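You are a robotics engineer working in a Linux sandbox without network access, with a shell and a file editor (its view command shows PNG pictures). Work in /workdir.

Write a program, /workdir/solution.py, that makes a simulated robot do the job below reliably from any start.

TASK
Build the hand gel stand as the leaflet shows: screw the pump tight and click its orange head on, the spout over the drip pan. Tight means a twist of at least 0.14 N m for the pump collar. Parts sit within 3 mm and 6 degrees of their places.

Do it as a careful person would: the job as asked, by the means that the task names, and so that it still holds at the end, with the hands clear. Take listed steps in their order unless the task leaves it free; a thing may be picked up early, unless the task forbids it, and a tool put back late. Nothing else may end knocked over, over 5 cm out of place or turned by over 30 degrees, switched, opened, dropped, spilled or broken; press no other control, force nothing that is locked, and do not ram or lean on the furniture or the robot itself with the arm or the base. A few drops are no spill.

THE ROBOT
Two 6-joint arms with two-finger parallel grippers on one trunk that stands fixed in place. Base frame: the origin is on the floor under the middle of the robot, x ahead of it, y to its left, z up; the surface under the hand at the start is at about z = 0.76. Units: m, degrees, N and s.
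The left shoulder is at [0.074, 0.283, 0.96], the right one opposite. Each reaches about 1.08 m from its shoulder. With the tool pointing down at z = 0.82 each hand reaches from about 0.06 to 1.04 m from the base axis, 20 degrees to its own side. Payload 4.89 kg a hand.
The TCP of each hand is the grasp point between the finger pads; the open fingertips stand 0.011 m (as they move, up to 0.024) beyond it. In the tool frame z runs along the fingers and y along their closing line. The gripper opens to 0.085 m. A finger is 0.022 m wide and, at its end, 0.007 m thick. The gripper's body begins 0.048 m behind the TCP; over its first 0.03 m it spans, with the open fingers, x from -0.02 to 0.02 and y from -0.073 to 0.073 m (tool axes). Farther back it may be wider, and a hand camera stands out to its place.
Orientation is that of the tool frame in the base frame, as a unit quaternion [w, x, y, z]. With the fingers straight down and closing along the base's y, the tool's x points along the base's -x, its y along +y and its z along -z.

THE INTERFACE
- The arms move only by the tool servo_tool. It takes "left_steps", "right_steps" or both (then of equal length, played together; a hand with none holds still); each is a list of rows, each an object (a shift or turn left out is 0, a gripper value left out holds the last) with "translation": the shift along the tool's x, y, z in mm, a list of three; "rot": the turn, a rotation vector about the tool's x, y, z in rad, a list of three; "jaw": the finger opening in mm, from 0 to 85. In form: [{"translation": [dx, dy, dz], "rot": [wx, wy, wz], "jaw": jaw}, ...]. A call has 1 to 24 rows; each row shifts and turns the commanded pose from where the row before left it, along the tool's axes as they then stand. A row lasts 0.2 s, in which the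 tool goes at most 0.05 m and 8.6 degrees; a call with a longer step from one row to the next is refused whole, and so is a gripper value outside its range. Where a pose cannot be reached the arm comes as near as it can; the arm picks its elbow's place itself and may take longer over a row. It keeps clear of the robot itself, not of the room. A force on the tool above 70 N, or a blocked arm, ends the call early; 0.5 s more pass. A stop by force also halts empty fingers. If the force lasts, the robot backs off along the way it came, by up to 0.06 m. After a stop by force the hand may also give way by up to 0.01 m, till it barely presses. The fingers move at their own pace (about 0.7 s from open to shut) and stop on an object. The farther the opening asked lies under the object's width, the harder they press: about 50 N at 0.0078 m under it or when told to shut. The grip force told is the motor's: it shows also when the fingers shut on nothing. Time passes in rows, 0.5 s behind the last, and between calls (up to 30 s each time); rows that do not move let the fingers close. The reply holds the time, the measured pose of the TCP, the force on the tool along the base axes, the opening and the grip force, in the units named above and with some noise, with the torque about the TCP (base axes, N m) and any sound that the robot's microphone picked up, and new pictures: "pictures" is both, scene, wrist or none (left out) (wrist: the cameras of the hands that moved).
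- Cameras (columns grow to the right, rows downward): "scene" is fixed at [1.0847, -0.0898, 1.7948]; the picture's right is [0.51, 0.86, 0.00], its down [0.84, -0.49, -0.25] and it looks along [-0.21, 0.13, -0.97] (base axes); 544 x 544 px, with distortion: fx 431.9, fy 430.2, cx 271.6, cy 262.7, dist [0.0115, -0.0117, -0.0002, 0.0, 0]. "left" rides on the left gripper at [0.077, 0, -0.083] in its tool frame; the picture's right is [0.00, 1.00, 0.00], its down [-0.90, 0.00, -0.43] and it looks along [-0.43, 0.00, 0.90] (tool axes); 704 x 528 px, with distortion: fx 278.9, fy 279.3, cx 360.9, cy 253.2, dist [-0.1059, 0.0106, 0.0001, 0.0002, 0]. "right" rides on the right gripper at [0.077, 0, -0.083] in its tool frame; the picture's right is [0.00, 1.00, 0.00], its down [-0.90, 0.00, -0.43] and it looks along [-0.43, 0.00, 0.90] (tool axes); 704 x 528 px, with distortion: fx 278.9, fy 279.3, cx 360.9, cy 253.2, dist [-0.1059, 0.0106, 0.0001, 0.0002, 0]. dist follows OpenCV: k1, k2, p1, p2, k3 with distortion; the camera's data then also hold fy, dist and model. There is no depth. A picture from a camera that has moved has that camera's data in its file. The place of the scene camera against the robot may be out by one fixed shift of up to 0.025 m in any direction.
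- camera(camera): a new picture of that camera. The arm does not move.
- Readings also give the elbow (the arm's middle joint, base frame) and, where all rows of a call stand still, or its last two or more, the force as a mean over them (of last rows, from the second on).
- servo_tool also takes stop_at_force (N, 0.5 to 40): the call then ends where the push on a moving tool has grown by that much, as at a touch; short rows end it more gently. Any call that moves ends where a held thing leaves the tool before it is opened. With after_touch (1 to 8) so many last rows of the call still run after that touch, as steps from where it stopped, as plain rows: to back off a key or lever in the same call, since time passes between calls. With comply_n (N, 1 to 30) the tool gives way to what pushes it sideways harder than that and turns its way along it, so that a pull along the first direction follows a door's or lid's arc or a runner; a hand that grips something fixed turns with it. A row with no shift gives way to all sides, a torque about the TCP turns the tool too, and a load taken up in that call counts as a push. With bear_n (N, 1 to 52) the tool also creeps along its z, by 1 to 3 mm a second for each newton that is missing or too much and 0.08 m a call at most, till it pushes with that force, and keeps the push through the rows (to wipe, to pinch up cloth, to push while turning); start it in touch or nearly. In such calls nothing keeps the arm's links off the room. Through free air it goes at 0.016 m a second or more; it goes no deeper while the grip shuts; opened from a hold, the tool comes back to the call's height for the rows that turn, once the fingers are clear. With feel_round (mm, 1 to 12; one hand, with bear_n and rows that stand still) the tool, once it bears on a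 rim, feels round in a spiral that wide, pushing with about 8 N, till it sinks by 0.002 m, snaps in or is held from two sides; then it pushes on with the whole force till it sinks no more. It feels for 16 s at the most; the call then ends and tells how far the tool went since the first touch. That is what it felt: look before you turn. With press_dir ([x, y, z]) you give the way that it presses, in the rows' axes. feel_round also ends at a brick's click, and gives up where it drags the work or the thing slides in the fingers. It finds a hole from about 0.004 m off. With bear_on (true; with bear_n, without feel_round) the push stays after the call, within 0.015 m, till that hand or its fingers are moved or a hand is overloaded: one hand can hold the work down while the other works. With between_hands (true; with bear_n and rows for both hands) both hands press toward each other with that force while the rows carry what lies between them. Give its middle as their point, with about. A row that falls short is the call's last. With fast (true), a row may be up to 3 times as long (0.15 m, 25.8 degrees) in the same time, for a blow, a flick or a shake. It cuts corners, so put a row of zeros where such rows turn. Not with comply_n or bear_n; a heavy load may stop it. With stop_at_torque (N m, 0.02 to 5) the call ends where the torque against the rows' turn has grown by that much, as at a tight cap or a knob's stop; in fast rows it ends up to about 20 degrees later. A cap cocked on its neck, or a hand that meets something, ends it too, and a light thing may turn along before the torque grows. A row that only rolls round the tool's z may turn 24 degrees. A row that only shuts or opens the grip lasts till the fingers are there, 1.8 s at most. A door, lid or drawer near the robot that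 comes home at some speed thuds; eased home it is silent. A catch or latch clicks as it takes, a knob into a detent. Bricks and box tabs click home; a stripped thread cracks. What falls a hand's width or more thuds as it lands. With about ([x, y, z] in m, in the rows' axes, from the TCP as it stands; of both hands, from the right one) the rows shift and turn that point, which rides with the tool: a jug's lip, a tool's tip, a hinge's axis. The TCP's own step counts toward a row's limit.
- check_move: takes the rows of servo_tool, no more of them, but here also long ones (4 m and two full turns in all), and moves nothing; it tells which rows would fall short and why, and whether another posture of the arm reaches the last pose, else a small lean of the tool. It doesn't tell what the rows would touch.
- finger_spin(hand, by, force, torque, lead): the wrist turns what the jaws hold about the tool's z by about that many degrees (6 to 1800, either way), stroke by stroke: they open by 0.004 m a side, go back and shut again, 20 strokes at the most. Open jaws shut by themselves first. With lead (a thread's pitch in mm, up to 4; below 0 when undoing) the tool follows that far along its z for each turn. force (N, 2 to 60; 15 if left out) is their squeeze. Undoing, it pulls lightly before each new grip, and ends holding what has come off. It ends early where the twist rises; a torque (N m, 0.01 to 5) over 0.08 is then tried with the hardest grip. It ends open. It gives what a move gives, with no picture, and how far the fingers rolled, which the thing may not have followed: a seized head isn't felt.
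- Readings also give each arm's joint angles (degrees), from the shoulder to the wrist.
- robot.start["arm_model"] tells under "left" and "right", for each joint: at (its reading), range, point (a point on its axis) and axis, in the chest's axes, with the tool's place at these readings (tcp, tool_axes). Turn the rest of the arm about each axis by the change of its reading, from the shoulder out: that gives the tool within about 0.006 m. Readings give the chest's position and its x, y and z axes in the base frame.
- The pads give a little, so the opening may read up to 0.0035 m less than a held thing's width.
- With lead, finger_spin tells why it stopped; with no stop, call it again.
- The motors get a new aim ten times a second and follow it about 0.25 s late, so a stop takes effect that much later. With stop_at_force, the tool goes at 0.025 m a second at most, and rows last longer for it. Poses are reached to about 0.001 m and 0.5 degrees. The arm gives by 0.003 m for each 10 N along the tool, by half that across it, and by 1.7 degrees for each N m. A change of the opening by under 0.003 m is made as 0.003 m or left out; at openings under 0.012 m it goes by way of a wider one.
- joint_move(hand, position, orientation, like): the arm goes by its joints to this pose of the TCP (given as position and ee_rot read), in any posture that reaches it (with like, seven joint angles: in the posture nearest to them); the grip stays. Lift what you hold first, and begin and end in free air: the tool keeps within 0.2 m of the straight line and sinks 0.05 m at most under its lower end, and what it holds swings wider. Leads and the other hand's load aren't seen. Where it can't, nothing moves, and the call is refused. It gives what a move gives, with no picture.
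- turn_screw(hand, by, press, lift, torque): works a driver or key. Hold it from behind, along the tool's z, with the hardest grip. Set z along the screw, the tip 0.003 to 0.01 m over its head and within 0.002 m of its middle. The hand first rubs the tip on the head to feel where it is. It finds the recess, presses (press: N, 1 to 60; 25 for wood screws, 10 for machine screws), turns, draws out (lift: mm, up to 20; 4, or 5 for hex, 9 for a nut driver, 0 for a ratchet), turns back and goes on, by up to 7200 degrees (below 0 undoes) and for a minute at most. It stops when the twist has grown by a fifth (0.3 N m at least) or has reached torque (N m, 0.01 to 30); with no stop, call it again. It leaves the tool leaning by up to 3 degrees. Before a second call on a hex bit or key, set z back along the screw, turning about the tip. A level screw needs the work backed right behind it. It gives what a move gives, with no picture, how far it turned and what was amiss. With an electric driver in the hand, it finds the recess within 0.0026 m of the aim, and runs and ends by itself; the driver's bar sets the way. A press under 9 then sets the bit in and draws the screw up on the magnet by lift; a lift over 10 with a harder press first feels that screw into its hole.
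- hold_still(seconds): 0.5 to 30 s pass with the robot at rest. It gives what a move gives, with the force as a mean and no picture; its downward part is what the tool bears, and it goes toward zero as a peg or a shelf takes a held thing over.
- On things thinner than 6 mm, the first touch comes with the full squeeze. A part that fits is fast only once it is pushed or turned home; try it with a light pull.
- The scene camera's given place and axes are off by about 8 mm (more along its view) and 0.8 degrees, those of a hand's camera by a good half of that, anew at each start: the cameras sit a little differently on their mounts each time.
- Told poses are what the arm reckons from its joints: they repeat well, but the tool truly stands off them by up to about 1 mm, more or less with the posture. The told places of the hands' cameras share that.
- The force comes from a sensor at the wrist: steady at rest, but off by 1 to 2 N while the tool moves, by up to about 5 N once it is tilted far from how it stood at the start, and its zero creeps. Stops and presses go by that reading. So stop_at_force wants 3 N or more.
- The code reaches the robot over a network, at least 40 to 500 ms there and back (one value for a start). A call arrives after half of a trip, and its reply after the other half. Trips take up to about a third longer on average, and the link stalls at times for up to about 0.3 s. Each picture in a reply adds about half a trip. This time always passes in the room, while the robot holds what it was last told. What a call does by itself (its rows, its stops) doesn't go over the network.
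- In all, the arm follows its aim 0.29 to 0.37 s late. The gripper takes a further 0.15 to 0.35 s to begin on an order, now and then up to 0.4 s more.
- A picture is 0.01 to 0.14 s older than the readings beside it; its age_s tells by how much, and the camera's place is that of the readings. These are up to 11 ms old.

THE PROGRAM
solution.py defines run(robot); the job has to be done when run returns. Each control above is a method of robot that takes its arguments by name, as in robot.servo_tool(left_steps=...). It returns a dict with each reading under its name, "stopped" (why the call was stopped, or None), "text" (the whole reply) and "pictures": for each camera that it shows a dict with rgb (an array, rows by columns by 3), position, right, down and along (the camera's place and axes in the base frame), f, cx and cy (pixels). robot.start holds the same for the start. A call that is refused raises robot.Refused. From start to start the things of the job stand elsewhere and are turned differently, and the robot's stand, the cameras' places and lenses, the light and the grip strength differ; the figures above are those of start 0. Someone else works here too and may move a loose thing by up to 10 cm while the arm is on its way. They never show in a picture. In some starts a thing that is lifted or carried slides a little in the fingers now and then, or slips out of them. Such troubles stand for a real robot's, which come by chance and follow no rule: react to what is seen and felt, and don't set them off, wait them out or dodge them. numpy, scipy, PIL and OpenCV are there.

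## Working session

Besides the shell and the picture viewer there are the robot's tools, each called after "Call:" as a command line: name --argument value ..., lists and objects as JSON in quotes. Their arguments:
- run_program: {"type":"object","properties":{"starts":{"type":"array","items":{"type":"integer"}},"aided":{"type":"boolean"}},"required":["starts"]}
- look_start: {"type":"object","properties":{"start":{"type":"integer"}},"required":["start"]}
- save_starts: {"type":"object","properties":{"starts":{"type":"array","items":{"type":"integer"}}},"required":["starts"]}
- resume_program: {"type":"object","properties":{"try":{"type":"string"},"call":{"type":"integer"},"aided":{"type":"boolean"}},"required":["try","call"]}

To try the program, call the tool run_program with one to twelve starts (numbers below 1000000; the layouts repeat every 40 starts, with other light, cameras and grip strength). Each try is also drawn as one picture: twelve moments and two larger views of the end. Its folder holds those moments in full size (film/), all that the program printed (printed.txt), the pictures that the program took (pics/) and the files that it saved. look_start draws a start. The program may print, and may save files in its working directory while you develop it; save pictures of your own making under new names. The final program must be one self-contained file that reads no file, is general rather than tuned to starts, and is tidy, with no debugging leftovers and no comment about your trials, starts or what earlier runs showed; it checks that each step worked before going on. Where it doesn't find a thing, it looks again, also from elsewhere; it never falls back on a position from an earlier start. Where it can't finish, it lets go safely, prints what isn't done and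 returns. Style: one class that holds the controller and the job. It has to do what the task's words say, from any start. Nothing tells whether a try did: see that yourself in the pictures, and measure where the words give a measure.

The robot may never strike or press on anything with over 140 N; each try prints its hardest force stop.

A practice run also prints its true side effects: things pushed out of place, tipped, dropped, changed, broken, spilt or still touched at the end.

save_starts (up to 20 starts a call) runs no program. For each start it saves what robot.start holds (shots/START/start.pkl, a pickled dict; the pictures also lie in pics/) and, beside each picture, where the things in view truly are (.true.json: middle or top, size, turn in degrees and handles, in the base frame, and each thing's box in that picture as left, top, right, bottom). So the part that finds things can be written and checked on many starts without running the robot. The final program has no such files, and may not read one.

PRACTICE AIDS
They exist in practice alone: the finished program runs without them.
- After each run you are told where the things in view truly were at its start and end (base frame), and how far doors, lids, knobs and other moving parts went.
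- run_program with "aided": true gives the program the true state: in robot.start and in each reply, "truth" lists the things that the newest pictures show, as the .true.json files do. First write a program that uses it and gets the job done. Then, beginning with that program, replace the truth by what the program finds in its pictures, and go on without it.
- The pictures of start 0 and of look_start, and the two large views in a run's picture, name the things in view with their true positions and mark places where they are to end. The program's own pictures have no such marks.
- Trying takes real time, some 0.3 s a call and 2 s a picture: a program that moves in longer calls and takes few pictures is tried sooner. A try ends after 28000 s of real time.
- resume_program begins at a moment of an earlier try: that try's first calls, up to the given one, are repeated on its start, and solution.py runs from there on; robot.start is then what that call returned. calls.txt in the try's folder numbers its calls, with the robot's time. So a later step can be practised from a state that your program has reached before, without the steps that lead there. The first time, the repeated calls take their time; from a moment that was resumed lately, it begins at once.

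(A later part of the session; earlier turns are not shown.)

```bash
cd /workdir; cat src/o_search.py src/r_job.py
```

```text
    # ------------------------------------------------------------------------------------------------- finding
    def find_bench(self):
        """Finds the board, the foot and the leaflet from high up.  Returns the views and the fits of board and foot."""
        for side in SIDES:
            self.line(side, pose(60 * Z) @ self.aim[side])
        for shift in ((0, 0, 0), (40, 0, 50), (-50, 0, 20)):
            views = []
            for side, s in SIDES.items():
                self.use(side)
                for goal in pose(((640, -130 * s, 1190), (700, -260 * s, 1170))) @ turn(Z, (0, 90 * s)) @ DOWN:
                    self.travel(side, pose(shift) @ goal)
                    views.append(self.look(side))
            fits = find_board(views)
            if fits and min(fit.match for fit in fits) > 0.55:
                leaflet = find_leaflet(views, fits[0].pose)
                if leaflet.match > 0.4:
                    self.things.update(board=fits[0].pose, foot=fits[1].pose, leaflet=leaflet.pose)
                    self.leaflet_home = leaflet.pose
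                    return views, fits
        raise RuntimeError('the board with the foot and the leaflet was not found')

    def table(self):
        """Points over the board and the table round it."""
        return apply(self.things['board'], lattice(np.linspace(-290, 270, 15), np.linspace(-450, 490, 22), 20))

    def survey(self):
        """Finds all things, and measures how the cameras sit on the hands."""
        views, fits = self.find_bench()

        def calibrate(spans, *without):
            fit_edges(fits, views, self.scenery('board', 'foot', *without), spans, calibrate=True)
            self.things.update(board=fits[0].pose, foot=fits[1].pose)

        self.unseen = 970.0
        views = self.scan(self.table(), 6, 330, views)
        calibrate((9, 7, 5, 3, 2, 2))
        post = guess(SHAPES['post'], self.things['board'] @ pose((-95, -150, 11)), (1, 1, 0.3, 1, 1, 3))
        fit_edges([post], views, self.scenery(), (4, 3, 2, 2))
        if post.match > 0.55:
            self.things['post'] = post.pose
        self.things.update(find_parts(PLAINEST_FIRST, views, self.things, self.table(), 0.55))
        self.lost = {name: None for name in PARTS if name not in self.things}
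        self.search()
        close = [view for side in SIDES for view in self.inspect(side, 'foot', 3)]
        views += close
        calibrate((4, 3, 2, 2))
        self.review(close)

    def lose(self, name, T):
        self.things.pop(name, None)
        self.lost[name] = apply(T, SHAPES[name].middle)[:2]

    def search(self, views=()):
        """Looks for the lost parts: in the views at hand, round where they were, then on the whole table."""
        stretches = [lattice(x + np.linspace(-170, 170, 11), y + np.linspace(-170, 170, 11), TABLE + 20)
                     for x, y in (spot for spot in self.lost.values() if spot is not None)]
        tries = [(points, 0, 0, 0.68) for points in stretches if views] + [(points, 3, 280, 0.62) for points in stretches]
        for points, count, distance, least in tries + [(self.table(), 6, distance, 0.55) for distance in (330, 280)]:
            if self.lost and count:
                for side in SIDES:
                    self.park(side)
                self.unseen = self.unseen or 900.0
                views = self.scan(points, count, distance)
            if self.lost and views:
                found = find_parts([name for name in PLAINEST_FIRST if name in self.lost], views, self.things, points, least)
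                self.things.update(found)
                self.lost = {name: spot for name, spot in self.lost.items() if name not in found}
        if self.lost:
            raise RuntimeError('not found: ' + ', '.join(self.lost))
        self.unseen = None

    def review(self, views, *without):
        """Checks the loose parts that the views show, and looks for those that have gone from their places."""
        for name in [name for name in self.loose() if name not in without]:
            found = guess(SHAPES[name], self.things[name], (1, 1, 1, 1, 1, 1))
            fit_edges([found], views, self.scenery(name), (4, 3, 2))
            if found.seen > 150 and found.match < 0.45:
                self.lose(name, found.pose)
            elif found.seen > 150 and found.match > 0.65:
                self.things[name] = found.pose
        self.search(views)

    def locate(self, side, name):
        """Measures a loose part from close by, and finds it anew if it has been moved.  Returns the views."""
        for _ in range(3):
            views = self.inspect(side, name, 2)
            found = polish(SHAPES[name], self.things[name], views, self.scenery(name))
            if found.match > 0.58 and found.seen > 100:
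                self.things[name] = grounded(found.shape, found.pose, self.things)
                self.review(views, name)
                return views
            self.lose(name, self.things[name])
            self.search(views)
        raise RuntimeError(f'the {name} does not show well enough')

    def measure(self, names, views):
        """Measures the foot and these parts on it.  Returns their fits."""
        fits = {}
        for name in dict.fromkeys(['foot', *names]):
            doubt = (2, 2, 0.2, 0.05, 0.05, 1) if name == 'foot' else (2, 2, 1, 1, 1, 2)
            fits[name] = guess(SHAPES[name], self.things[name], doubt, self.things[name])
        fit_edges(list(fits.values()), views, self.scenery(*fits), (5, 3, 2, 2))
        if fits['foot'].seen > 300 and fits['foot'].match < 0.4:
            raise RuntimeError('the foot is not where it was')
        self.things.update({name: fit.pose for name, fit in fits.items() if fit.seen > 60 and fit.match > 0.45})
        return fits

    # ----------------------------------------------------------------------------------------------- the steps
    def offset(self, name):
        """How far a part is from its seat: across, in height, and in degrees."""
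        seat, T = self.seat(name), self.things[name]
        if name == 'pump':
            T = pose(T[:3, 3], align(Z, T[:3, 2])[:3, :3] @ seat[:3, :3])
        x, y, z = apply(T, SHAPES[name].middle) - apply(seat, SHAPES[name].middle)
        return np.hypot(x, y), z, apart(seat, T)[1]

    def check(self, name):
        """Looks at a part that may be in its seat, and tells whether it is."""
        def nearest_twin(T):
            return min(T @ PARTS[name].same, key=lambda twin: sum(apart(twin, self.seat(name))))

        self.things[name] = nearest_twin(self.things[name])
        if self.offset(name)[0] > 10:
            return False
        if name == 'pump':
            self.things[name] = pose(self.things[name][:3, 3], self.seat(name)[:3, :3])
        views = self.inspect(self.working, name, 2)
        match = self.measure([name], views)[name].match
        if match < 0.66:
            found = polish(SHAPES[name], self.things[name], views, self.scenery(name))
            if found.match > max(match + 0.06, 0.55):
                self.things[name], match = nearest_twin(found.pose), found.match
        across, height, angle = self.offset(name)
        play = 5 if name in ('bottle', 'pump', 'head') else 3
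        return match > 0.5 and across < play and -5 < height < (4 if name == 'post' else 2.5) and angle < 6

    def install(self, name):
        """Tells whether a part is in its seat; if it is not, takes it one leg of its way there."""
        if self.check(name):
            return True
        across, height, _ = self.offset(name)
        if name == 'head' and across < 5 and 0 < height < 9:
            self.press_home()
            if self.check(name):
                return True
        self.pick(name)
        if not self.held.final:
            self.put_down(self.held.goal)
        elif not self.insert():
            print(f'The {name} does not go in.')
            for mate in (dict(PARTS[name].gates).keys() - {'pump'}) & set(self.built[-1:]):
                self.insist(self.install, mate, 6)
        return False

    def put_aside(self, name):
        self.pick(name, aside=True)
        self.put_down(self.held.goal)
        return True

    def put_back(self, name):
        """Tells whether the leaflet stands where it stood; if it does not, slides it back."""
        way = (self.leaflet_home - self.things[name])[:3, 3] @ self.things['board'][:3, 1]
        if abs(way) > 15:
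            self.slide_leaflet(way)
        return abs(way) <= 15

    def insist(self, step, name, attempts):
        """Repeats a step till it tells that it is done."""
        for _ in range(attempts):
            try:
                self.empty_hand()
                self.search()
                if step(name):
                    return True
            except RuntimeError as trouble:
                print(f'At the {name}: {trouble}.')
        return False

    def build(self):
        self.survey()
        for name in self.in_the_way_later():
            self.insist(self.put_aside, name, 4)
        for name in PARTS:
            if not self.insist(self.install, name, 14):
                raise RuntimeError(f'the {name} could not be fitted')
            if name == 'pump' and not self.insist(self.screw, name, 3):
                raise RuntimeError('the pump does not get tight')
            if name == 'head' and not self.insist(self.centre, 'bottle', 4):
                print('The bottle stands a little off the middle of its place.')
            self.built.append(name)

    def finish(self):
        """Leaves the leaflet where it stood, and the hands empty and clear of the stand."""
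        self.lost = {}
        if 'leaflet' in self.things and not self.insist(self.put_back, 'leaflet', 4):
            print('Not done: the leaflet is not back in its place.')
        with contextlib.suppress(RuntimeError):
            if self.held:
                self.line(self.held.side, pose(-400 * Z) @ self.aim[self.held.side], step=3, stop_at_force=4)
                self.let_go()
        for side in SIDES:
            with contextlib.suppress(RuntimeError):
                self.park(side)

    def run(self):
        try:
            self.build()
        except RuntimeError as trouble:
            print(f'Stopped: {trouble}.')
        self.finish()
        missing = [name for name in PARTS if name not in self.built]
        print('Not done: ' + ', '.join(missing) + '.' if missing else 'The stand is built.')


def run(robot):
    GelStand(robot).run()
```

```bash
cd /workdir; cat src/m_move.py src/n_look.py
```

```text
# --------------------------------------------------------------------------------------------------------- job
STAND_OFF = 50.0
CLOSE_OFF = 30.0
LIFT = 45.0
SQUEEZE = 2.5
TIGHT = 0.2
PECKS = sorted(lattice(*[np.arange(-2, 3) * 1.1] * 2, 0), key=norm)[:13]
SLIDES = lattice((-7, 0, 7), 0, (0, 6, 12), 0, (-10, 0, 10), 0)


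class GelStand:
    """The controller and the job.  A step that fails raises RuntimeError."""

    def __init__(self, robot):
        self.robot, self.state = robot, dict(robot.start)
        self.mounts = {side: np.zeros(6) for side in SIDES}
        self.greens = {side: np.log((115, 145, 118)) for side in SIDES}
        self.grasps = {name: make_grasps(name) for name in PARTS}
        self.lenses = robot.start['pictures']
        self.aim = {side: self.tool(side) for side in SIDES}
        self.things = {}  # the pose of each thing whose place is known
        self.lost = {}  # where each part that has to be looked for was last
        self.unseen = 1030.0  # the height up to which there may be things that are not known
        self.built = []
        self.picks = {name: collections.Counter() for name in PARTS}  # how often by which arm and across which width
        self.leaflet_home = None
        self.working = 'left'  # the arm that has the room above the table
        self.tight = False
        self.held = None
        self.random = np.random.default_rng(0)

    # ------------------------------------------------------------------------------------------------ readings
    def command(self, control, **arguments):
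        try:
            self.state = getattr(self.robot, control)(**arguments)
        except self.robot.Refused as refusal:
            raise RuntimeError(f'{control} was refused: {refusal}') from refusal
        return self.state

    def tool(self, side):
        rotation = Rotation.from_quat(np.roll(self.state[side + '_ee_rot'], -1)).as_matrix()
        return pose(1000 * np.array(self.state[side + '_position']), rotation)

    def angles(self, side):
        return np.delete(self.state[side + '_joint angles'], 2)

    def gap(self, side):
        return float(np.clip(1000 * self.state[side + '_finger_gap'], 0, 85))

    def gripping(self, side):
        return self.state[side + '_finger_force'] > 4 and self.gap(side) > 1

    def force(self, side):
        return np.array(self.state.get(side + '_mean force') or self.state[side + '_wrist_force'])

    def load(self, side):
        """Balls that cover the hand and what it holds, in the tool frame."""
        balls = hand_balls(self.gap(side))
        if self.held and self.held.side == side:
            return np.r_[balls, carry(self.held.pose, SHAPES[self.held.name].balls)]
        return balls

    def loose(self):
        return [name for name in PARTS if name in self.things and name not in self.built]

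    def scenery(self, *without):
        """The known things, as (shape, pose)."""
        return [(SHAPES[name], T) for name, T in self.things.items() if name not in without]

    def obstacles(self, *without):
        """All on the table that an arm has to keep clear of."""
        found = self.scenery(*without)
        found += [(SHAPES[room], self.things[name]) for name, room in (('board', 'beside'), ('leaflet', 'easel'))
                  if name in self.things and name not in without]
        return found + ([(SHAPES['unseen room'], pose(self.unseen * Z))] if self.unseen else [])

    # -------------------------------------------------------------------------------------------------- motion
    def follow(self, side, path, jaw=None, rest=3, **options):
        """Moves the tool through poses, a row for each, and lets it come to rest.  Tells what stopped it."""
        rows, aims = [], [self.aim[side]]
        for goal in path:
            step = untwist(inv(aims[-1]) @ goal)
            shift, rot = step[:3].round(1), np.radians(step[3:]).round(3)
            rows.append({'translation': shift.tolist(), 'rot': rot.tolist()})
            aims.append(aims[-1] @ twist(np.r_[shift, np.degrees(rot)]))
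        rows, aims = rows + [{} for _ in range(rest)], aims + aims[-1:] * rest
        if jaw is not None:
            rows[0]['jaw'] = float(jaw)
        for first in range(0, len(rows), 24):
            stopped = self.command('servo_tool', **{side + '_steps': rows[first:first + 24]}, **options)['stopped']
            self.aim[side] = aims[min(first + 24, len(rows))]
            if stopped:  # the rows go on from where the tool stands; its turn is read less finely than it is set
                tool = self.tool(side)
                steady = apart(tool, self.aim[side])[1] < 0.7
                self.aim[side] = pose(tool[:3, 3], self.aim[side][:3, :3]) if steady else tool
            if self.held and not self.gripping(self.held.side):
                raise RuntimeError(f'the {self.held.name} is not in the hand')
            if stopped:
                return stopped
        return None

    def line(self, side, goal, step=20.0, **options):
        length, angle = apart(self.aim[side], goal)
        count = int(max(length / step, angle / 6)) + 1
        return self.follow(side, between(self.aim[side], goal, np.arange(1, count + 1) / count), **options)

    def settle(self, side, within=0.8):
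        """In free air: takes out what the tool stands off its aim."""
        goal = self.aim[side]
        for _ in range(2):
            length, angle = apart(self.tool(side), goal)
            if length > within or angle > 0.6:
                self.aim[side] = self.tool(side) if angle > 0.6 else pose(self.tool(side)[:3, 3], goal[:3, :3])
                self.line(side, goal)

    def set_jaw(self, side, opening):
        self.follow(side, [], jaw=opening, rest=3)

    def route(self, side, goal):
        """A free way for the arm to a tool pose, or None: straight pieces in joint space, by way of higher poses."""
        ends = np.array([self.tool(side), goal])
        inward = unit((np.array([60, -420 * SIDES[side], 0]) - ends[:, :3, 3]) * (1, 1, 0))
        vias = [pose(up * Z + back * inward) @ ends for up in (50, 110, 190, 280) for back in (0, 120)]
        vias += [ends @ pose(-60 * Z), pose(lattice((450, 650), (-250, 0, 250), 1200)) @ DOWN]
        nodes = np.r_[[self.angles(side), joints(side, goal)], joints(side, np.concatenate(vias))]
        if np.isnan(nodes[1, 0]):
            return None
        balls = self.load(side)
        obstacles = self.obstacles() + [(SHAPES['hand room'], self.tool(other)) for other in SIDES if other != side]

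        def probe(q):
            tools, arm = forward(side, q)
            return tools, clearance(np.concatenate([carry(tools, balls), arm], 1), obstacles).min(1)

        at_ends = probe(nodes[:2])[1]
        if at_ends[1] < 0:
            return None
        for wanted, extra in ((22, 0), (12, 20), (5, 40)):
            strays = nodes[self.random.integers(0, 2, extra)] + self.random.normal(0, 1, (extra, 6)) * (15, 12, 15, 30, 25, 60)
            q = np.r_[nodes, np.clip(strays - (0, 12, 0, 0, 0, 0), JOINT_LOW, JOINT_HIGH)]
            q = q[~np.isnan(q[:, 0])]
            q = q[(probe(q)[1] > wanted) | (np.arange(len(q)) < 2)]
            lengths = norm((q[:, None] - q) * (2, 2, 1.5, 1, 1, 0.5), axis=2) + 8
            pieces = {}
            while True:
                total, before = dijkstra(lengths, indices=0, return_predecessors=True)
                if np.isinf(total[1]):
                    break
                way = [1]
                while way[0]:
                    way.insert(0, before[way[0]])
                for a, b in zip(way, way[1:]):
                    if (a, b) not in pieces:
                        count = int(abs((q[a] - q[b]) * (1, 1, 0.8, 0.5, 0.5, 0.3)).max() / 0.6) + 2
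                        tools, room = pieces[a, b] = probe(np.linspace(q[a], q[b], count))
                        away = norm(tools[:, None, :3, 3] - ends[:, :3, 3], axis=2)
                        if (room < np.minimum((at_ends - 1.5 + 0.15 * away).min(1), wanted)).any():
                            lengths[a, b] = lengths[b, a] = np.inf
                            break
                else:
                    return [pieces[pair] for pair in zip(way, way[1:])]
        return None

    def travel(self, side, goal, way=None):
        """Takes the tool to a pose along a free way, the slower the nearer it comes to things."""
        path, way = [], way or self.route(side, goal)
        if not way:
            raise RuntimeError(f'there is no free way for the {side} arm')
        for tools, room in way:
            steps = inv(tools[:-1]) @ tools[1:]
            turned = np.degrees(Rotation.from_matrix(steps[:, :3, :3]).magnitude())
            pace = np.clip(room[1:] / 30, 0.3, 1)
            effort = np.r_[0, np.cumsum(np.maximum(norm(steps[:, :3, 3], axis=1) / 42, turned / 7.5) / pace + 1e-6)]
            marks = np.interp(np.linspace(0, effort[-1], int(effort[-1]) + 2)[1:], effort, np.arange(len(tools)))
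            for mark in marks:
                k = min(int(mark), len(steps) - 1)
                path.append(between(tools[k], tools[k + 1], mark - k))
            path.append(tools[-1])
        stopped = self.follow(side, path, rest=2)
        if stopped or max(apart(self.tool(side), goal)) > 12:
            self.aim[side] = self.tool(side)
            raise RuntimeError(f'the {side} arm did not get through: {stopped}')
        self.settle(side, 1.5)

    def park(self, side):
        goal = pose((400, -560 * SIDES[side], 1200)) @ DOWN
        if apart(self.tool(side), goal)[0] > 20:
            self.travel(side, goal)

    def use(self, side):
        """Gives an arm the room above the table."""
        self.working = side
        for other in SIDES:
            if other != side:
                self.park(other)

    # -------------------------------------------------------------------------------------------------- looking
    def view_of(self, camera, picture):
        balls = [np.r_[carry(self.tool(side), hand_balls(self.gap(side))),
                       forward(side, self.angles(side))[1]] for side in SIDES]
        return make_view(camera, picture, self.mounts[camera], np.concatenate(balls))

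    def look(self, side):
        view = self.view_of(side, self.robot.camera(camera=side)['pictures'][side])
        view.colours, self.greens[side] = colour_shares(view.image, self.greens[side])
        view.carried = self.carried(side, self.tool(side))
        return view

    def carried(self, side, tool):
        """What the hand holds at this tool pose, as a list of (shape, pose)."""
        held = self.held
        return [(SHAPES[held.name], tool @ held.pose)] if held and held.side == side else []

    def best_view(self, side, tools, points, normals, taken):
        """Of these tool poses the one that best shows a surface, and from a side that it was not seen from."""
        balls, scenery = self.load(side), self.scenery()
        tools = tools[tools[:, 2, 2] < -0.1]
        room = room_for(side, tools, balls, self.obstacles()).min(1)
        tools = tools[room > min(20, max(room.max(initial=0) - 3, 4))]
        if not len(tools):
            return None
        cameras = tools @ CAMERA
        ways = cameras[:, None, :3, 3] - points
        worth, ways = np.maximum((ways * normals).sum(2), 0) / norm(ways, axis=2) ** 2, unit(ways)
        ease = np.exp(-abs((joints(side, tools) - self.angles(side)) * (1, 1, 1, 1, 1, 0.5)).max(1) / 400
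                      - (angle_between(tools[:, :3, 2], -Z) / 100) ** 2)
        for view in taken:
            aside = norm(ways - unit(view.told[:3, 3] - points), axis=2)
            worth *= np.where(in_sight(view, points, scenery), np.clip(aside, 0.15, 0.75), 1)
            ease *= np.where(view.camera == side, 0.9 + 0.1 * norm(cameras[:, :3, 0] - view.told[:3, 0], axis=1), 1)
        view = self.view_of(side, self.lenses[side])
        pixels = project(view, apply(inv(cameras), points)) - view.middle
        order = np.argsort(-ease * (worth * (abs(pixels + (0, 95)) < (270, 135)).all(2)).sum(1))[:40]
        merits = []
        for k in order:
            view.told, view.carried = cameras[k], self.carried(side, tools[k])
            view.balls = carry(tools[k], hand_balls(self.gap(side)))
            merits.append(ease[k] * worth[k] @ in_sight(view, points, scenery))
        return tools[order[np.argmax(merits)]] if max(merits) > 0 else None

    def photograph(self, side, tools, points, normals, count, taken=()):
        """Takes pictures of a surface from several of these tool poses."""
        self.use(side)
        some, views = self.random.permutation(len(points))[:250], list(taken)
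        for _ in range(count):
            goal = self.best_view(side, tools, points[some], normals[some], views)
            if goal is not None:
                tools = tools[norm(tools[:, :3] - goal[:3], axis=(1, 2)) > 1e-6]
                if way := self.route(side, goal):
                    self.travel(side, goal, way)
                    views.append(self.look(side))
        return views

    def scan(self, points, count, distance, views=()):
        """Takes pictures of a stretch of the table with both hands."""
        for side in SIDES:
            tools = self.random.permutation(around(self.random.permutation(points)[:40], distance))[:5000]
            views = self.photograph(side, tools, points, Z + 0 * points, count, views)
        return views

    def inspect(self, side, name, count, distances=(190, 250), taken=()):
        """Takes close pictures of a thing from several sides."""
        shape, T = SHAPES[name], self.things[name]
        tools = np.concatenate([around([apply(T, shape.middle)], distance) for distance in distances])
        return self.photograph(side, tools, apply(T, shape.skin + shape.normal), shape.normal @ T[:3, :3].T, count, taken)
```

```bash
cd /workdir; cat src/q_hand.py
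```

```text
    # ------------------------------------------------------------------------------------------------ handling
    def come_in(self, side, tool, opening, distance=STAND_OFF):
        """Brings the open hand in front of a tool pose."""
        self.use(side)
        self.set_jaw(side, opening)
        self.travel(side, tool @ pose(-distance * Z))

    def reach(self, side, tool):
        """Goes the last stretch to a tool pose, feeling its way."""
        distance = apart(self.aim[side], tool)[0]
        self.line(side, tool @ pose((5 - distance) * Z), step=3, rest=0)
        stopped = self.line(side, tool, step=3, stop_at_force=6)
        if stopped and (short := apart(self.tool(side), tool)[0]) > 2.5:
            self.back_out(side, distance - short)
            raise RuntimeError('the fingers met something')

    def back_out(self, side, distance=STAND_OFF):
        self.line(side, self.aim[side] @ pose(-distance * Z), step=10)

    def nearest_arm(self, name):
        return 'left' if self.things[name][1, 3] > 0 else 'right'

    def make_room(self, name):
        other, way = self.obstruction(name)
        if other == 'leaflet':
            self.slide_leaflet(way)
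        else:
            self.put_aside(other)

    def measure_leaflet(self, side):
        T = self.things['leaflet']
        found = guess(SHAPES['leaflet'], T, (8, 8, 0.5, 0.2, 0.2, 2), pose(T[:3, 3]))
        fit_edges([found], self.inspect(side, 'leaflet', 2, (330,)), self.scenery('leaflet'), (10, 6, 4, 3))
        if found.match < 0.4:
            raise RuntimeError('the leaflet is not where it should be')
        self.things['leaflet'] = found.pose

    def slide_leaflet(self, way):
        """Takes the leaflet's stand by its top edge and slides it along the board, which gives an elbow room."""
        swept = [(SHAPES['easel'], self.leaflet_slid(some)) for some in (0, way)]
        for name in self.loose():
            if clearance(carry(self.things[name], SHAPES[name].balls), swept, floor=0).min() < 8:
                self.put_aside(name)
        self.measure_leaflet(self.nearest_arm('leaflet'))
        spots = twist(lattice(0, np.arange(-160, 161, 40), SHAPES['leaflet'].high[2], (-25, 0, 25), 0, 0))
        grips = (spots[:, None] @ turn(Z, (-90, 90)) @ DOWN).reshape(-1, 4, 4)
        tools = np.array([self.leaflet_slid(some) @ grips for some in np.linspace(0, way, 5)])
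        side, tool = self.easiest(np.r_[tools, tools @ pose(-STAND_OFF * Z)], 30, 'leaflet')
        self.come_in(side, tool, 30)
        self.reach(side, tool)
        self.set_jaw(side, 0)
        if self.gripping(side):
            along = self.things['board'][:3, 1]
            self.line(side, pose(way * along) @ tool, step=5, stop_at_force=20)
            self.things['leaflet'] = self.leaflet_slid((self.tool(side) - tool)[:3, 3] @ along)
        self.set_jaw(side, 30)
        self.back_out(side)
        self.measure_leaflet(side)

    def pick(self, name, aside=False):
        """Takes a part and lifts it."""
        leg, shape = self.plan(name, aside), SHAPES[name]
        side = leg.side if leg else self.nearest_arm(name)
        views = self.locate(side, name)
        leg = self.plan(name, aside)
        if not leg:
            self.make_room(name)
            raise RuntimeError(f'room had to be made for the {name}')
        if leg.side != side:
            side, views = leg.side, self.inspect(leg.side, name, 2)
        self.come_in(side, leg.start @ inv(leg.pose), opening_for(leg.width))
        last = [self.look(side)]
        fits = [guess(shape, leg.start, (1.5, 1.5, 0.4, 1.5, 1.5, 1.5)) for _ in range(2)]
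        for fit, some in zip(fits, (last, views + last)):
            fit_edges([fit], some, self.scenery(name), (3, 2, 2))
        if fits[0].match < 0.45:
            self.lose(name, leg.start)
            self.search(last)
            raise RuntimeError(f'the {name} has been moved')
        start = fits[1].pose
        self.picks[name][side, leg.width] += 1
        self.reach(side, start @ inv(leg.pose))
        self.set_jaw(side, leg.width - SQUEEZE)
        # The jaws centre the part between them, but leave it where it is along the pads.
        leg.pose = pose((inv(self.tool(side)) @ start @ inv(leg.pose))[:3, 3] * (1, 0, 1)) @ leg.pose
        self.held = leg
        del self.things[name]
        self.line(side, pose(self.lift(name, start) * Z) @ self.aim[side], step=6)
        self.check_hold(self.look(side))

    def check_hold(self, view):
        """Measures how the part sits between the fingers."""
        held, tool = self.held, self.tool(self.held.side)
        view = SimpleNamespace(**{**vars(view), 'carried': []})

        def fit(slide, doubt, spans):
            found = guess(SHAPES[held.name], tool @ twist(slide) @ held.pose, doubt, tool)
            fit_edges([found], [view], self.scenery(), spans)
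            return found

        def better(old, new, margin):
            return new if new.match > old.match + margin else old

        firm, loose = (0.5, 0.5, 0.5, 1, 3, 1), (3, 0.5, 3, 1, 8, 1)
        found = better(fit(np.zeros(6), firm, (4, 3, 2, 2)), fit(np.zeros(6), loose, (16, 10, 6, 3, 2, 2)), 0.08)
        if found.match < 0.66 and found.seen > 100:
            fits = [fit(slide, loose, (8, 5, 3, 2, 2)) for slide in SLIDES]
            found = better(found, max(fits, key=lambda slid: slid.match), 0.16)
        if found.match < 0.45:
            raise RuntimeError(f'the {held.name} does not sit in the hand as it should')
        held.pose = inv(tool) @ found.pose

    def let_go(self):
        held, self.held = self.held, None
        self.things[held.name] = self.tool(held.side) @ held.pose
        self.set_jaw(held.side, opening_for(held.width))
        self.back_out(held.side)

    def put_down(self, goal):
        """Sets the held part down at a pose."""
        held = self.held
        self.travel(held.side, pose(LIFT * Z) @ goal @ inv(held.pose))
        with contextlib.suppress(RuntimeError):
            self.check_hold(self.look(held.side))
        tool = goal @ inv(held.pose)
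        if not self.line(held.side, pose(5 * Z) @ tool, step=3, stop_at_force=5):
            self.line(held.side, pose(-8 * Z) @ tool, step=1, stop_at_force=4)
        self.let_go()

    def empty_hand(self):
        """After a step went wrong: puts down what is held.  What has slipped out is in its seat or lost."""
        held = self.held
        if held and self.gripping(held.side):
            grasp = np.array([(inv(held.pose), held.width, 0, False)], self.grasps[held.name].dtype)
            arm = list(SIDES).index(held.side)
            places = [self.rate(held.name, grasp, T) for T in self.resting_places(held.name) + [held.start]]
            best = min(places, key=lambda place: place.cost[arm, 0])
            self.put_down(best.tool[arm, 0] @ held.pose if np.isfinite(best.cost[arm, 0]) else held.start)
        elif held:
            self.held, self.things[held.name] = None, self.tool(held.side) @ held.pose
            if self.offset(held.name)[0] < 15:
                self.things[held.name] = self.seat(held.name)
                self.set_jaw(held.side, opening_for(held.width))
                self.back_out(held.side)
            else:
                self.lose(held.name, self.things[held.name])
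                self.line(held.side, pose(STAND_OFF * Z) @ self.aim[held.side], step=5, stop_at_force=10)

    # ------------------------------------------------------------------------------------------------- fitting
    def line_up(self):
        """Brings the held part over its seat, and measures it and what takes it.
        Returns the pose in which it has to pass each of its gates, taken down to the height of the seat."""
        held = self.held
        name, side, gates = held.name, held.side, PARTS[held.name].gates
        mates = [mate for mate, _ in gates]

        def hover():
            return pose((PARTS[name].rise + 14) * Z) @ self.seat_on(name, mates[0]) @ inv(held.pose)

        points, normals = [], []
        for mate, height in gates:
            shape, T = SHAPES[mate], self.things[mate]
            near = np.argsort(norm(apply(T, shape.skin) - apply(self.seat(name), height * Z), axis=1))[:300]
            points.append(apply(T, (shape.skin + shape.normal)[near]))
            normals.append(shape.normal[near] @ T[:3, :3].T)
        tools = pose(lattice((-60, -30, 0, 30, 60), (-60, -30, 0, 30, 60), (15, 45))) @ hover()
        views = self.photograph(side, tools, np.concatenate(points), np.concatenate(normals), 2)
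        if views:
            self.check_hold(views[-1])
            self.measure(mates, views)
        self.travel(side, hover())
        views.append(self.look(side))
        self.check_hold(views[-1])
        self.measure(mates, views)
        return [(self.seat_on(name, mate), height) for mate, height in gates]

    def height(self):
        """How far the held part is above its seat."""
        return (self.tool(self.held.side) @ self.held.pose - self.seat(self.held.name))[2, 3]

    def lower(self, gates, aside, floor, push):
        """Lowers the held part through its gates till it meets something: gently at each gate, firmly between."""
        held, height = self.held, self.height()
        for place, gate in gates + [(gates[-1][0], floor)]:
            for level, step, force in ((gate + 4, 2.5, max(push, 10)), (gate - 5, 0.7, push)):
                if level < height - 0.5:
                    height = level
                    if self.line(held.side, pose(aside + level * Z) @ place @ inv(held.pose), step, stop_at_force=force):
                        return

    def insert(self):
        """Puts the held part in its seat; where it jams, tries again a little aside.  Tells whether it went in."""
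        held, gates = self.held, self.line_up()
        side, (place, level) = held.side, gates[0]
        floor = 8 if held.name == 'head' else 0
        for count, peck in enumerate(PECKS):
            aside = self.things['foot'][:3, :3] @ peck
            self.line(side, pose(aside + (level + 4) * Z) @ place @ inv(held.pose), step=3)
            self.settle(side)
            self.lower(gates, aside, floor, PARTS[held.name].push + count / 3)
            height = self.height()
            if self.click_on() if held.name == 'head' else height < 3.5:
                self.let_go()
                return True
            place, gate = min([gate for gate in gates if gate[1] > height - 3] or gates[:1], key=lambda gate: gate[1])
            level = max(gate, height) if height > gate - 12 else height + 2
            self.line(side, pose((level + 4 - height) * Z) @ self.aim[side], step=2)
        self.line(side, pose((PARTS[held.name].rise + 20 - self.height()) * Z) @ self.aim[side], step=3)
        return False

    def press(self, side, limit):
        """Pushes down in small steps till something clicks or the force is at the limit, and eases off.
        Tells how far the tool sank."""
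        rest, top = self.force(side)[2], self.tool(side)[2, 3]
        for _ in range(25):
            clicked = bool(self.state.get('heard'))
            self.line(side, pose(-2.5 * Z) @ self.aim[side])
            if clicked or self.force(side)[2] - rest > limit or top - self.tool(side)[2, 3] > 12:
                break
        sunk = top - self.tool(side)[2, 3]
        for _ in range(8):
            push = self.force(side)[2] - rest
            if push > 3:
                self.line(side, pose(0.35 * push * Z) @ self.aim[side], step=3)
        self.aim[side] = pose(self.tool(side)[:3, 3], self.aim[side][:3, :3])
        return sunk

    def click_on(self):
        """Pushes the held head onto the pump's stem as hard as the grip allows.  Tells whether the stem took it."""
        side = self.held.side
        self.set_jaw(side, 0)
        return self.press(side, min(self.state[side + '_finger_force'] - 4, 42)) > 2.5

    def press_home(self):
        """Presses the head the rest of the way with the fingertips."""
        tilts = np.array([0, -10, 10, -20, 20])
        tips = turn(Y, tilts) @ pose(9 * np.outer(np.sign(tilts), X) - fingertip(0) * Z)
        side, tool = self.from_above(apply(self.things['head'], SHAPES['head'].high[2] * Z), 0, [], 'head', tips)
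        self.come_in(side, tool, 0, CLOSE_OFF)
        self.line(side, pose(5 * Z) @ tool, step=3, stop_at_force=6)
        if self.line(side, pose(-6 * Z) @ tool, step=0.7, stop_at_force=4):
            self.press(side, 55)
        self.back_out(side, CLOSE_OFF)

    def aim_at_collar(self, turns):
        """Picks the arm to take the pump's collar from above, and measures with it, since the arms differ a little.
        Returns the arm, its tool pose at the collar, and how far the bottle stands off the middle of its place."""
        def middle():
            return apply(self.things['foot'] @ PARTS['pump'].seat, (2 + fingertip(COLLAR)) * Z)

        side, tool = self.from_above(middle(), COLLAR + 10, turns, 'pump')
        self.measure(['bottle'], self.inspect(side, 'bottle', 3))
        shift = (self.seat_on('pump', 'bottle') - self.seat('pump'))[:3, 3]
        return side, pose(middle() + shift, tool[:3, :3]), shift

    def shift_bottle(self, side, goal):
        """Carries the bottle by the gripped collar, just clear of the foot, to this tool pose."""
        self.follow(side, [pose(1.5 * Z) @ goal])
        self.settle(side, 0.6)
        self.follow(side, [goal])

    def screw(self, name):
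        """Turns the pump's collar, stroke by stroke.  Tells whether the twist at the wrist shows that it is tight."""
        if self.tight:
            return True
        stroke, zeros = np.linspace(-35, 35, 21), []
        side, tool, shift = self.aim_at_collar(stroke[::4])
        path = tool @ turn(Z, stroke) @ pose(np.outer(stroke - stroke[0], Z) * PITCH / 360)
        self.come_in(side, path[0], COLLAR + 10, CLOSE_OFF)
        self.reach(side, path[0])
        for _ in range(16):
            zeros.append(self.state[side + '_ft_torque'][2])
            self.set_jaw(side, COLLAR - SQUEEZE - 1)
            if not self.gripping(side):
                break
            if self.follow(side, path[1:], stop_at_torque=0.06):
                self.tight = self.tighten(side, path, np.mean(zeros[-4:]))
            if self.tight:  # the twist has pushed the bottle to the end of its play
                self.shift_bottle(side, pose(tool[:3, 3] - shift, self.aim[side][:3, :3]) @ turn(Z, -4))
            self.set_jaw(side, COLLAR + 10)
            if self.tight:
                break
            self.line(side, path[0])
            self.settle(side)
        self.back_out(side, CLOSE_OFF)
        self.things[name] = self.seat(name)
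        return self.tight

    def tighten(self, side, path, zero):
        """Goes on along the stroke in small steps.  Tells whether the twist has become enough."""
        done = np.argmin([apart(self.tool(side), tool)[1] for tool in path])
        for tool in between(path[done], path[-1], np.linspace(0, 1, 2 * (len(path) - done) - 1)[1:]):
            self.follow(side, [tool])
            if self.state[side + '_ft_torque'][2] - zero > TIGHT:
                return True
        return False

    def centre(self, name):
        """Tells whether the bottle stands in the middle of its play; if it does not, shifts it there."""
        side, tool, shift = self.aim_at_collar([])
        if norm(shift) < 1.6:
            return True
        self.come_in(side, tool, COLLAR + 10, CLOSE_OFF)
        self.reach(side, tool)
        self.set_jaw(side, COLLAR - SQUEEZE)
        self.shift_bottle(side, pose(-shift) @ tool)
        self.set_jaw(side, COLLAR + 10)
        self.back_out(side, CLOSE_OFF)
        self.things[name] = self.seat(name)
        return False
```

```bash
cd /workdir; cat src/p_plan.py; cat dev/lab.py
```

```text
    # ------------------------------------------------------------------------------------------------ planning
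    def seat(self, name):
        """Where a part belongs, as the foot stands."""
        if name == 'foot':
            return self.things['foot']
        return self.things['foot'] @ pose(-THREAD * (name == 'pump' and self.tight) * Z) @ PARTS[name].seat

    def seat_on(self, name, mate):
        """Where a part belongs, as the part that takes it really stands."""
        nominal, T, top = self.seat(mate), self.things[mate], SHAPES[mate].high[2] * Z
        shift = (apply(T, top) - apply(nominal, top)) * (1, 1, 0)
        yaw = untwist(inv(nominal) @ T)[5] if mate in ('pan', 'cradle') else 0
        return pose(shift) @ nominal @ turn(Z, yaw) @ inv(nominal) @ self.seat(name)

    def lift(self, name, T):
        """How far a part has to be raised from this pose to come free."""
        x, y, z = apply(T, SHAPES[name].middle) - apply(self.seat(name), SHAPES[name].middle)
        return max(LIFT, PARTS[name].rise + 20 - z) if np.hypot(x, y) < 15 else LIFT

    def rate(self, name, grasps, T, useful=True):
        """What each grasp of a part at this pose costs each arm, and the tool poses that go with the costs."""
        tools = (T @ PARTS[name].same)[:, None] @ grasps['tool']
        level = (tools[..., 2, 2] < 0.05) & (abs(tools[..., 2, 1]) < 0.8)
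        costs, chosen, obstacles = [], [], self.obstacles(name)
        for side, wanted in zip(SIDES, np.broadcast_to(useful, (2, len(grasps)))):
            room = np.where((wanted & level)[..., None], (12.0, 30.0), 0)
            for width in np.unique(grasps['width']):
                shut, wide = hand_balls(width), hand_balls(opening_for(width))
                checks = [(0, 0, shut), (0, 0, wide), (0, STAND_OFF, wide), (0, STAND_OFF / 2, wide)]
                for up, back, balls in checks + [(up, 0, shut) for up in np.arange(self.lift(name, T), 5, -22)]:
                    open_ = (room > LEAST_ROOM).all(-1) & (grasps['width'] == width)
                    room[open_] = np.minimum(room[open_], room_for(
                        side, pose(up * Z) @ tools[open_] @ pose(-back * Z), balls, obstacles))
            cost = awkwardness(side, tools, room)
            costs.append(cost.min(0))
            chosen.append(tools[cost.argmin(0), np.arange(len(grasps))])
        return SimpleNamespace(pose=T, cost=np.array(costs), tool=np.array(chosen))

    def resting_places(self, name):
        """Free poses on the board in which to put a part down and take it anew."""
        shape, board, others = SHAPES[name], self.things['board'], self.scenery(name)
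        spots = apply(board, lattice(np.linspace(-100, 100, 7), np.linspace(-285, 285, 16), BOARD))
        rings = np.multiply.outer(np.arange(10, 130, 12), turn(Z, np.arange(0, 360, 12.0))[:, :3, 0])
        probes = spots[:, None, None] + rings + 15 * Z
        free = clearance(np.pad(probes, [(0, 0)] * 3 + [(0, 1)]), others).min(2) > 13
        merit = np.cumprod(free, 1).sum(1) - norm(spots[:, :2] - (700, 0), axis=1) / 120
        places = []
        for _ in range(3):
            spot = spots[merit.argmax()]
            merit[norm(spots - spot, axis=1) < 130] = -np.inf
            for up in PARTS[name].rests:
                places += [T for T in pose(spot) @ resting(shape, up, range(0, 360, 45))
                           if clearance(carry(pose(15 * Z) @ T, shape.balls), others).min() > 10]
        return places

    def plan(self, name, aside=False):
        """The next leg of a part's way to its seat: the arm, the grasp, and the pose in which to let go; or None.
        With aside it leads to a resting place in any case.  What has been tried before counts as worse."""
        grasps, T = self.grasps[name], self.things[name]
        if self.rate(name, grasps, T).cost.min() > 9:
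            more = make_grasps(name, scant=True)
            grasps = np.r_[grasps, more[np.isfinite(self.rate(name, more, T).cost).any(0)]]
        nodes = [self.rate(name, grasps, T), self.rate(name, grasps, self.seat(name), grasps['firm'])]
        picks = self.picks[name]
        nodes[0].cost += [[4 * picks[side, width] for width in grasps['width']] for side in SIDES]
        known = np.isfinite(nodes[0].cost) | np.isfinite(nodes[1].cost)
        for useful, enough in ((None, 28), (known, 50), (True, np.inf)):
            if useful is not None and all(np.isfinite(node.cost).any() for node in nodes[:2]):
                nodes[2:] = [self.rate(name, grasps, place, useful) for place in self.resting_places(name)]
            legs = {(a, b): nodes[a].cost + nodes[b].cost + grasps['strain'] * (1 if b == 1 else 0.3)
                    for a in range(len(nodes)) for b in range(1, len(nodes))}
            lengths = np.full((len(nodes), len(nodes)), np.inf)
            for pair, costs in legs.items():
                lengths[pair] = np.inf if aside and pair == (0, 1) else costs.min() + 6 + 2 * sum(picks.values())
            total, before = dijkstra(lengths, indices=0, return_predecessors=True)
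            if total[1] < enough:
                break
        if np.isinf(total[1]):
            return None
        stop = 1
        while before[stop]:
            stop = before[stop]
        arm, k = np.unravel_index(legs[0, stop].argmin(), legs[0, stop].shape)
        held = inv(nodes[stop].tool[arm, k]) @ nodes[stop].pose
        return SimpleNamespace(name=name, side=list(SIDES)[arm], width=grasps['width'][k], pose=held, cost=total[1],
                               start=nodes[0].tool[arm, k] @ held, goal=nodes[stop].pose, final=stop == 1)

    def in_the_way_later(self):
        """The parts that would be hard to reach once those before them are built in."""
        now, names = dict(self.things), []
        for name in PARTS:
            if name != 'pan' and self.rate(name, self.grasps[name], now[name]).cost.min() > 12:
                names.append(name)
            self.things[name] = self.seat(name)
        self.things = now
        return names

    def easiest(self, tools, gap, name):
        """Of several ways to work on a thing, each a column of tool poses, the easiest: the arm and its first pose."""
        options, flat = [], tools.reshape(-1, 4, 4)
        for side in SIDES:
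            costs = awkwardness(side, flat, room_for(side, flat, hand_balls(gap), self.obstacles(name)))
            options += [(cost, side, tool) for cost, tool in zip(costs.reshape(tools.shape[:2]).max(0), tools[0])]
        cost, side, tool = min(options, key=lambda option: option[0])
        if np.isinf(cost):
            raise RuntimeError(f'there is no room for a hand at the {name}')
        return side, tool

    def from_above(self, point, gap, turns, name, leans=np.eye(4)[None]):
        """The arm and the tool pose to work on a part from above, with room to turn through these angles."""
        tools = (pose(point) @ turn(Z, np.arange(0, 360, 10.0)) @ DOWN @ leans[:, None]).reshape(-1, 4, 4)
        return self.easiest(tools @ twist(lattice(0, 0, (0, -CLOSE_OFF), 0, 0, [0, *turns]))[:, None], gap, name)

    def hindrance(self, name, grasps, changes):
        """What it would cost to take a part and to fit it if things stood otherwise or, for None, were gone."""
        now = self.things
        self.things = {other: T for other, T in {**now, **changes}.items() if T is not None}
        cost = self.rate(name, grasps, now[name]).cost.min()
        cost += self.rate(name, grasps, self.seat(name), grasps['firm']).cost.min()
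        self.things = now
        return cost

    def obstruction(self, name):
        """What stands most in the way of a part and can be moved; for the leaflet also how far to slide it."""
        grasps = np.r_[self.grasps[name], make_grasps(name, scant=True)]
        ends = np.array([self.things[name], self.seat(name)])[:, :3, 3]
        away = {other: norm(ends - self.things[other][:3, 3], axis=1).min() for other in self.loose() if other != name}
        near = [other for other in sorted(away, key=away.get) if away[other] < 180]
        for other in sorted(near + ['leaflet'], key=lambda other: self.hindrance(name, grasps, {other: None})):
            if other == 'leaflet':
                beside, costs = [(SHAPES['beside'], self.things['board'])], {}
                for way in range(-270, 271, 45):
                    T = self.leaflet_slid(way)
                    if clearance(carry(T, SHAPES['leaflet'].balls), beside, floor=0).min() > 20:
                        costs[way] = self.hindrance(name, grasps, {other: T}) + abs(way) / 100
                if np.isfinite(min(costs.values(), default=np.inf)) and (way := min(costs, key=costs.get)):
                    return other, way
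            elif self.plan(other, aside=True):
                return other, None
        raise RuntimeError(f'there is no way to take the {name} and fit it')

    def leaflet_slid(self, way):
        return pose(way * self.things['board'][:3, 1]) @ self.things['leaflet']

import pickle,time,os,sys,traceback
np.set_printoptions(precision=1,suppress=True,linewidth=220)
class Counter:
    def __init__(s,r): s.r=r; s.n=0; s.start=r.start; s.Refused=r.Refused; s.truth={}; s.fresh=set()
    def __getattr__(s,k):
        def f(**kw):
            out=getattr(s.r,k)(**kw); s.n+=1
            if k=='camera': s.fresh=set()
            for t in out.get('truth') or []:
                s.truth[t['name']]=t
                if k=='camera': s.fresh.add(t['name'])
            return out
        return f
FITS=[]; _fit=fit_edges
def fit_edges(guesses,views,obstacles,*a,**k):
    before=[g.pose for g in guesses]; _fit(guesses,views,obstacles,*a,**k); FITS.append((guesses,views,obstacles,before)); del FITS[:-40]
WHO={id(v):k for k,v in SHAPES.items()}
def pack(v):
    d=dict(vars(v)); d['image']=v.image.astype('u1'); d['colours']=None; d['balls']=v.balls.astype('f4'); d['carried']=[(WHO[id(a)],b) for a,b in v.carried]; d['mount']=v.mount.copy(); return d
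Base=GelStand
class GelStand(Base):
    def __init__(s,robot):
        robot=Counter(robot); s.resumed=False
        if os.path.exists('/workdir/dev/resume.txt') and robot.start['clock']>0:
            d=pickle.load(open(open('/workdir/dev/resume.txt').read().strip(),'rb'))
            robot.n=d.pop('n'); s.__dict__.update(d); s.robot=robot; s.grasps={n:make_grasps(n) for n in PARTS}; s.resumed=True
        else: super().__init__(robot)
        s.ims=[]; s.nv=0; os.makedirs('views',exist_ok=True)
    def say(s,*a): print('[%d %.0f]'%(s.robot.n,s.state['clock']),*a,flush=True,file=open('log.txt','a'))
    def mark(s,tag):
        d={k:v for k,v in s.__dict__.items() if k not in('robot','grasps','ims','resumed')}; d['n']=s.robot.n
        pickle.dump(d,open(f'state_{s.robot.n}.pkl','wb')); s.say('MARK',tag)
    def err(s,name,T):
        t=s.robot.truth.get(NAMES[name])
        return '' if not t else ('err' if NAMES[name] in s.robot.fresh else 'olderr')+str(apply(T,SHAPES[name].middle)-1000*np.array(t['centre']))
    def show(s,view,g,label,obst=()):
        s.ims.append(overlay(view,[(g.shape,g.pose)],obst,label='%d %s %.2f'%(s.robot.n,label,g.match),size=240))
    def look(s,side):
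        v=Base.look(s,side); d=pack(v); ok,d['image']=cv2.imencode('.jpg',d['image'],[1,97])
        d.update(things=dict(s.things),tool=s.tool(side),held=s.held and dict(vars(s.held)),truth={k:s.robot.truth[k] for k in s.robot.fresh},gap=s.gap(side))
        pickle.dump(d,open(f'views/{s.robot.n}.pkl','wb')); return v
    def command(s,control,**k):
        r=Base.command(s,control,**k)
        if r.get('heard'): s.say('HEARD',r['heard'])
        if control=='servo_tool':
            sd='left' if 'left_steps' in k else 'right'
            print(s.robot.n,'%.1f'%r['clock'],sd[0],len(k[sd+'_steps']),sys._getframe(2).f_code.co_name,sys._getframe(3).f_code.co_name,s.tool(sd)[:3,3],'gap %.1f/%.0f'%(s.gap(sd),r[sd+'_finger_force']),'F',s.force(sd),'M %.2f %.2f %.2f'%tuple(r[sd+'_ft_torque']),r['stopped'] or '',r.get('heard') or '',file=open('moves.txt','a'))
        if r['stopped'] and 'force on the tool change' not in r['stopped'] and 'torque grew' not in r['stopped']: s.say('STOPPED',r['stopped'])
        return r
    def survey(s):
        if s.resumed: return
        Base.survey(s); s.say('survey',{k:v.round(1).tolist() for k,v in s.mounts.items()},s.err('foot',s.things['foot'])); s.mark('surveyed')
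    def in_the_way_later(s):
        n=[] if s.built else Base.in_the_way_later(s); s.say('early',n); return n
    def insist(s,step,name,*a):
        return True if name in s.built else Base.insist(s,step,name,*a)
    def install(s,name):
        s.mark(name)
        try: return Base.install(s,name)
        except RuntimeError as e: s.say('TROUBLE',e,[f.name for f in traceback.extract_tb(e.__traceback__)][1:]); raise
    def lose(s,name,T):
        s.say('LOSE',name,T[:3,3],s.err(name,T)); Base.lose(s,name,T)
    def search(s,views=()):
        lost=list(s.lost); Base.search(s,views)
        for n in lost: s.say('FOUND',n,s.things[n][:3,3],s.err(n,s.things[n]))
    def review(s,views,*w):
        FITS.clear(); se=s.search; s.search=lambda v:None
        try: Base.review(s,views,*w)
        finally: del s.search
        low=['%s %.2f/%d'%(WHO[id(f[0][0].shape)],f[0][0].match,f[0][0].seen) for f in FITS if f[0][0].seen>100 and f[0][0].match<.62]
        if low: s.say('  review low',low)
        s.search(views)
    def locate(s,side,name):
        T0=s.things[name]; views=Base.locate(s,side,name); g=guess(SHAPES[name],s.things[name],[.01]*6); _fit([g],views,s.scenery(name),(2,))
        s.say('  locate',name,side,'%.2f/%d'%(g.match,g.seen),s.things[name][:3,3],'moved %.1f'%norm(apply(T0,g.shape.middle)-apply(g.pose,g.shape.middle)),'tilt %.1f'%angle_between(g.pose[:3,2],Z),s.err(name,g.pose)); s.show(views[0],g,'locate '+name,s.scenery(name)); return views
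    def plan(s,name,aside=False):
        t=time.process_time(); l=Base.plan(s,name,aside); s.leg=l; s.plantime=time.process_time()-t; return l
    def reach(s,side,tool):
        if FITS and len(FITS)>1 and len(FITS[-2][1])==1 and getattr(s,'leg',0) and s.leg.name==WHO[id(FITS[-2][0][0].shape)]:
            l=s.leg; a,b=FITS[-2][0][0],FITS[-1][0][0]
            s.say('  leg',l.name,l.side,'final' if l.final else 'STAGE %s up %s'%(l.goal[:3,3],l.goal[2,:3]),'w',l.width,'cost %.0f'%l.cost,'tilt %.0f>%.0f'%(angle_between(tool[:3,2],-Z),angle_between((l.goal@inv(l.pose))[:3,2],-Z)),'last %.2f/%d all %.2f'%(a.match,a.seen,b.match),untwist(inv(l.start)@b.pose))
            s.show(FITS[-2][1][0],b,'pre '+l.name); FITS.clear()
        Base.reach(s,side,tool)
    def check_hold(s,view):
        h=s.held; G0=h.pose; tool=s.tool(h.side); FITS.clear()
        try: Base.check_hold(s,view)
        finally:
            gs=[f[0][0] for f in FITS]; gs=gs[:2]+([max(gs[2:],key=lambda g:g.match)] if gs[2:] else [])
            s.say('  hold',h.name,'gap %.1f/%.0f'%(s.gap(h.side),s.state[h.side+'_finger_force']),*['| %.2f/%d %s'%(g.match,g.seen,untwist(inv(tool)@g.pose@inv(G0))) for g in gs],s.err(h.name,tool@h.pose))
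            g=max(gs,key=lambda g:g.match); v=SimpleNamespace(**{**vars(view),'carried':[]}); s.show(v,g,'hold '+h.name)
    def measure(s,names,views):
        before=dict(s.things)
        try: fits=Base.measure(s,names,views)
        finally:
            gs=FITS[-1][0]; s.say('  measure',len(views),*['| %s %.2f/%d %s %s'%(WHO[id(g.shape)],g.match,g.seen,untwist(inv(s.seat(WHO[id(g.shape)]) if k else before['foot'])@g.pose) if k else untwist(inv(before['foot'])@g.pose)[[0,1,5]],s.err(WHO[id(g.shape)],g.pose)) for k,g in enumerate(gs)])
            if len(views)!=2 or not s.held: s.show(views[-1],gs[-1],'meas '+WHO[id(gs[-1].shape)],s.scenery(WHO[id(gs[-1].shape)]))
        return fits
    def lower(s,gates,aside,floor,*a):
        Base.lower(s,gates,aside,floor,*a); h=s.held
        s.say('  lower',h.name,'aside',aside[:2],'h %.1f'%s.height(),'off',((s.tool(h.side)@h.pose)-gates[-1][0])[:2,3],'F',s.force(h.side),'stop' if s.state['stopped'] else 'free')
    def slide_leaflet(s,way):
        s.say('SLIDE',way); Base.slide_leaflet(s,way); s.say('  slid',(s.things['leaflet']-s.leaflet_home)[:3,3])
    def measure_leaflet(s,side):
        T=s.things['leaflet']
        try: Base.measure_leaflet(s,side)
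        finally: g=FITS[-1][0][0]; s.say('  leaflet %.2f/%d'%(g.match,g.seen),g.pose[:3,3],untwist(inv(T)@g.pose)); s.show(FITS[-1][1][0],g,'leaflet')
    def put_aside(s,name):
        s.mark('aside '+name)
        try: return Base.put_aside(s,name)
        except RuntimeError as e: s.say('TROUBLE',e,[f.name for f in traceback.extract_tb(e.__traceback__)][1:]); raise
    def press(s,side,limit):
        r=Base.press(s,side,limit); s.say('  press limit %.0f sunk %.1f'%(limit,r)); return r
    def tighten(s,side,path,zero):
        n=s.robot.n; r=Base.tighten(s,side,path,zero); s.say('  tighten',r,'steps',s.robot.n-n,'M %.2f zero %.2f'%(s.state[side+'_ft_torque'][2],zero),'F',s.force(side),'grip',s.state[side+'_finger_force']); return r
    def screw(s,name):
        s.mark('screw')
        try: return Base.screw(s,name)
        except RuntimeError as e: s.say('TROUBLE',e,[f.name for f in traceback.extract_tb(e.__traceback__)][1:]); raise
    def aim_at_collar(s,turns):
        r=Base.aim_at_collar(s,turns); s.say('  collar',r[0],'shift',r[2][:2]); return r
    def centre(s,name):
        s.mark('centre')
        try: return Base.centre(s,name)
        except RuntimeError as e: s.say('TROUBLE',e,[f.name for f in traceback.extract_tb(e.__traceback__)][1:]); raise
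    def put_back(s,name):
        s.mark('put back')
        try: return Base.put_back(s,name)
        except RuntimeError as e: s.say('TROUBLE',e,[f.name for f in traceback.extract_tb(e.__traceback__)][1:]); raise
    def check(s,name):
        n=s.robot.n; r=Base.check(s,name)
        if s.robot.n>n: s.say('CHECK',name,r,np.array(s.offset(name)))
        return r
    def run(s):
        try: Base.run(s)
        finally:
            for k in range(0,len(s.ims),48): sheet(s.ims[k:k+48],8,f'dbg{k//48}.png')
            import resource; s.say('END cpu %.0f rss %d'%(time.process_time(),resource.getrusage(resource.RUSAGE_SELF).ru_maxrss//1024),s.built)
```

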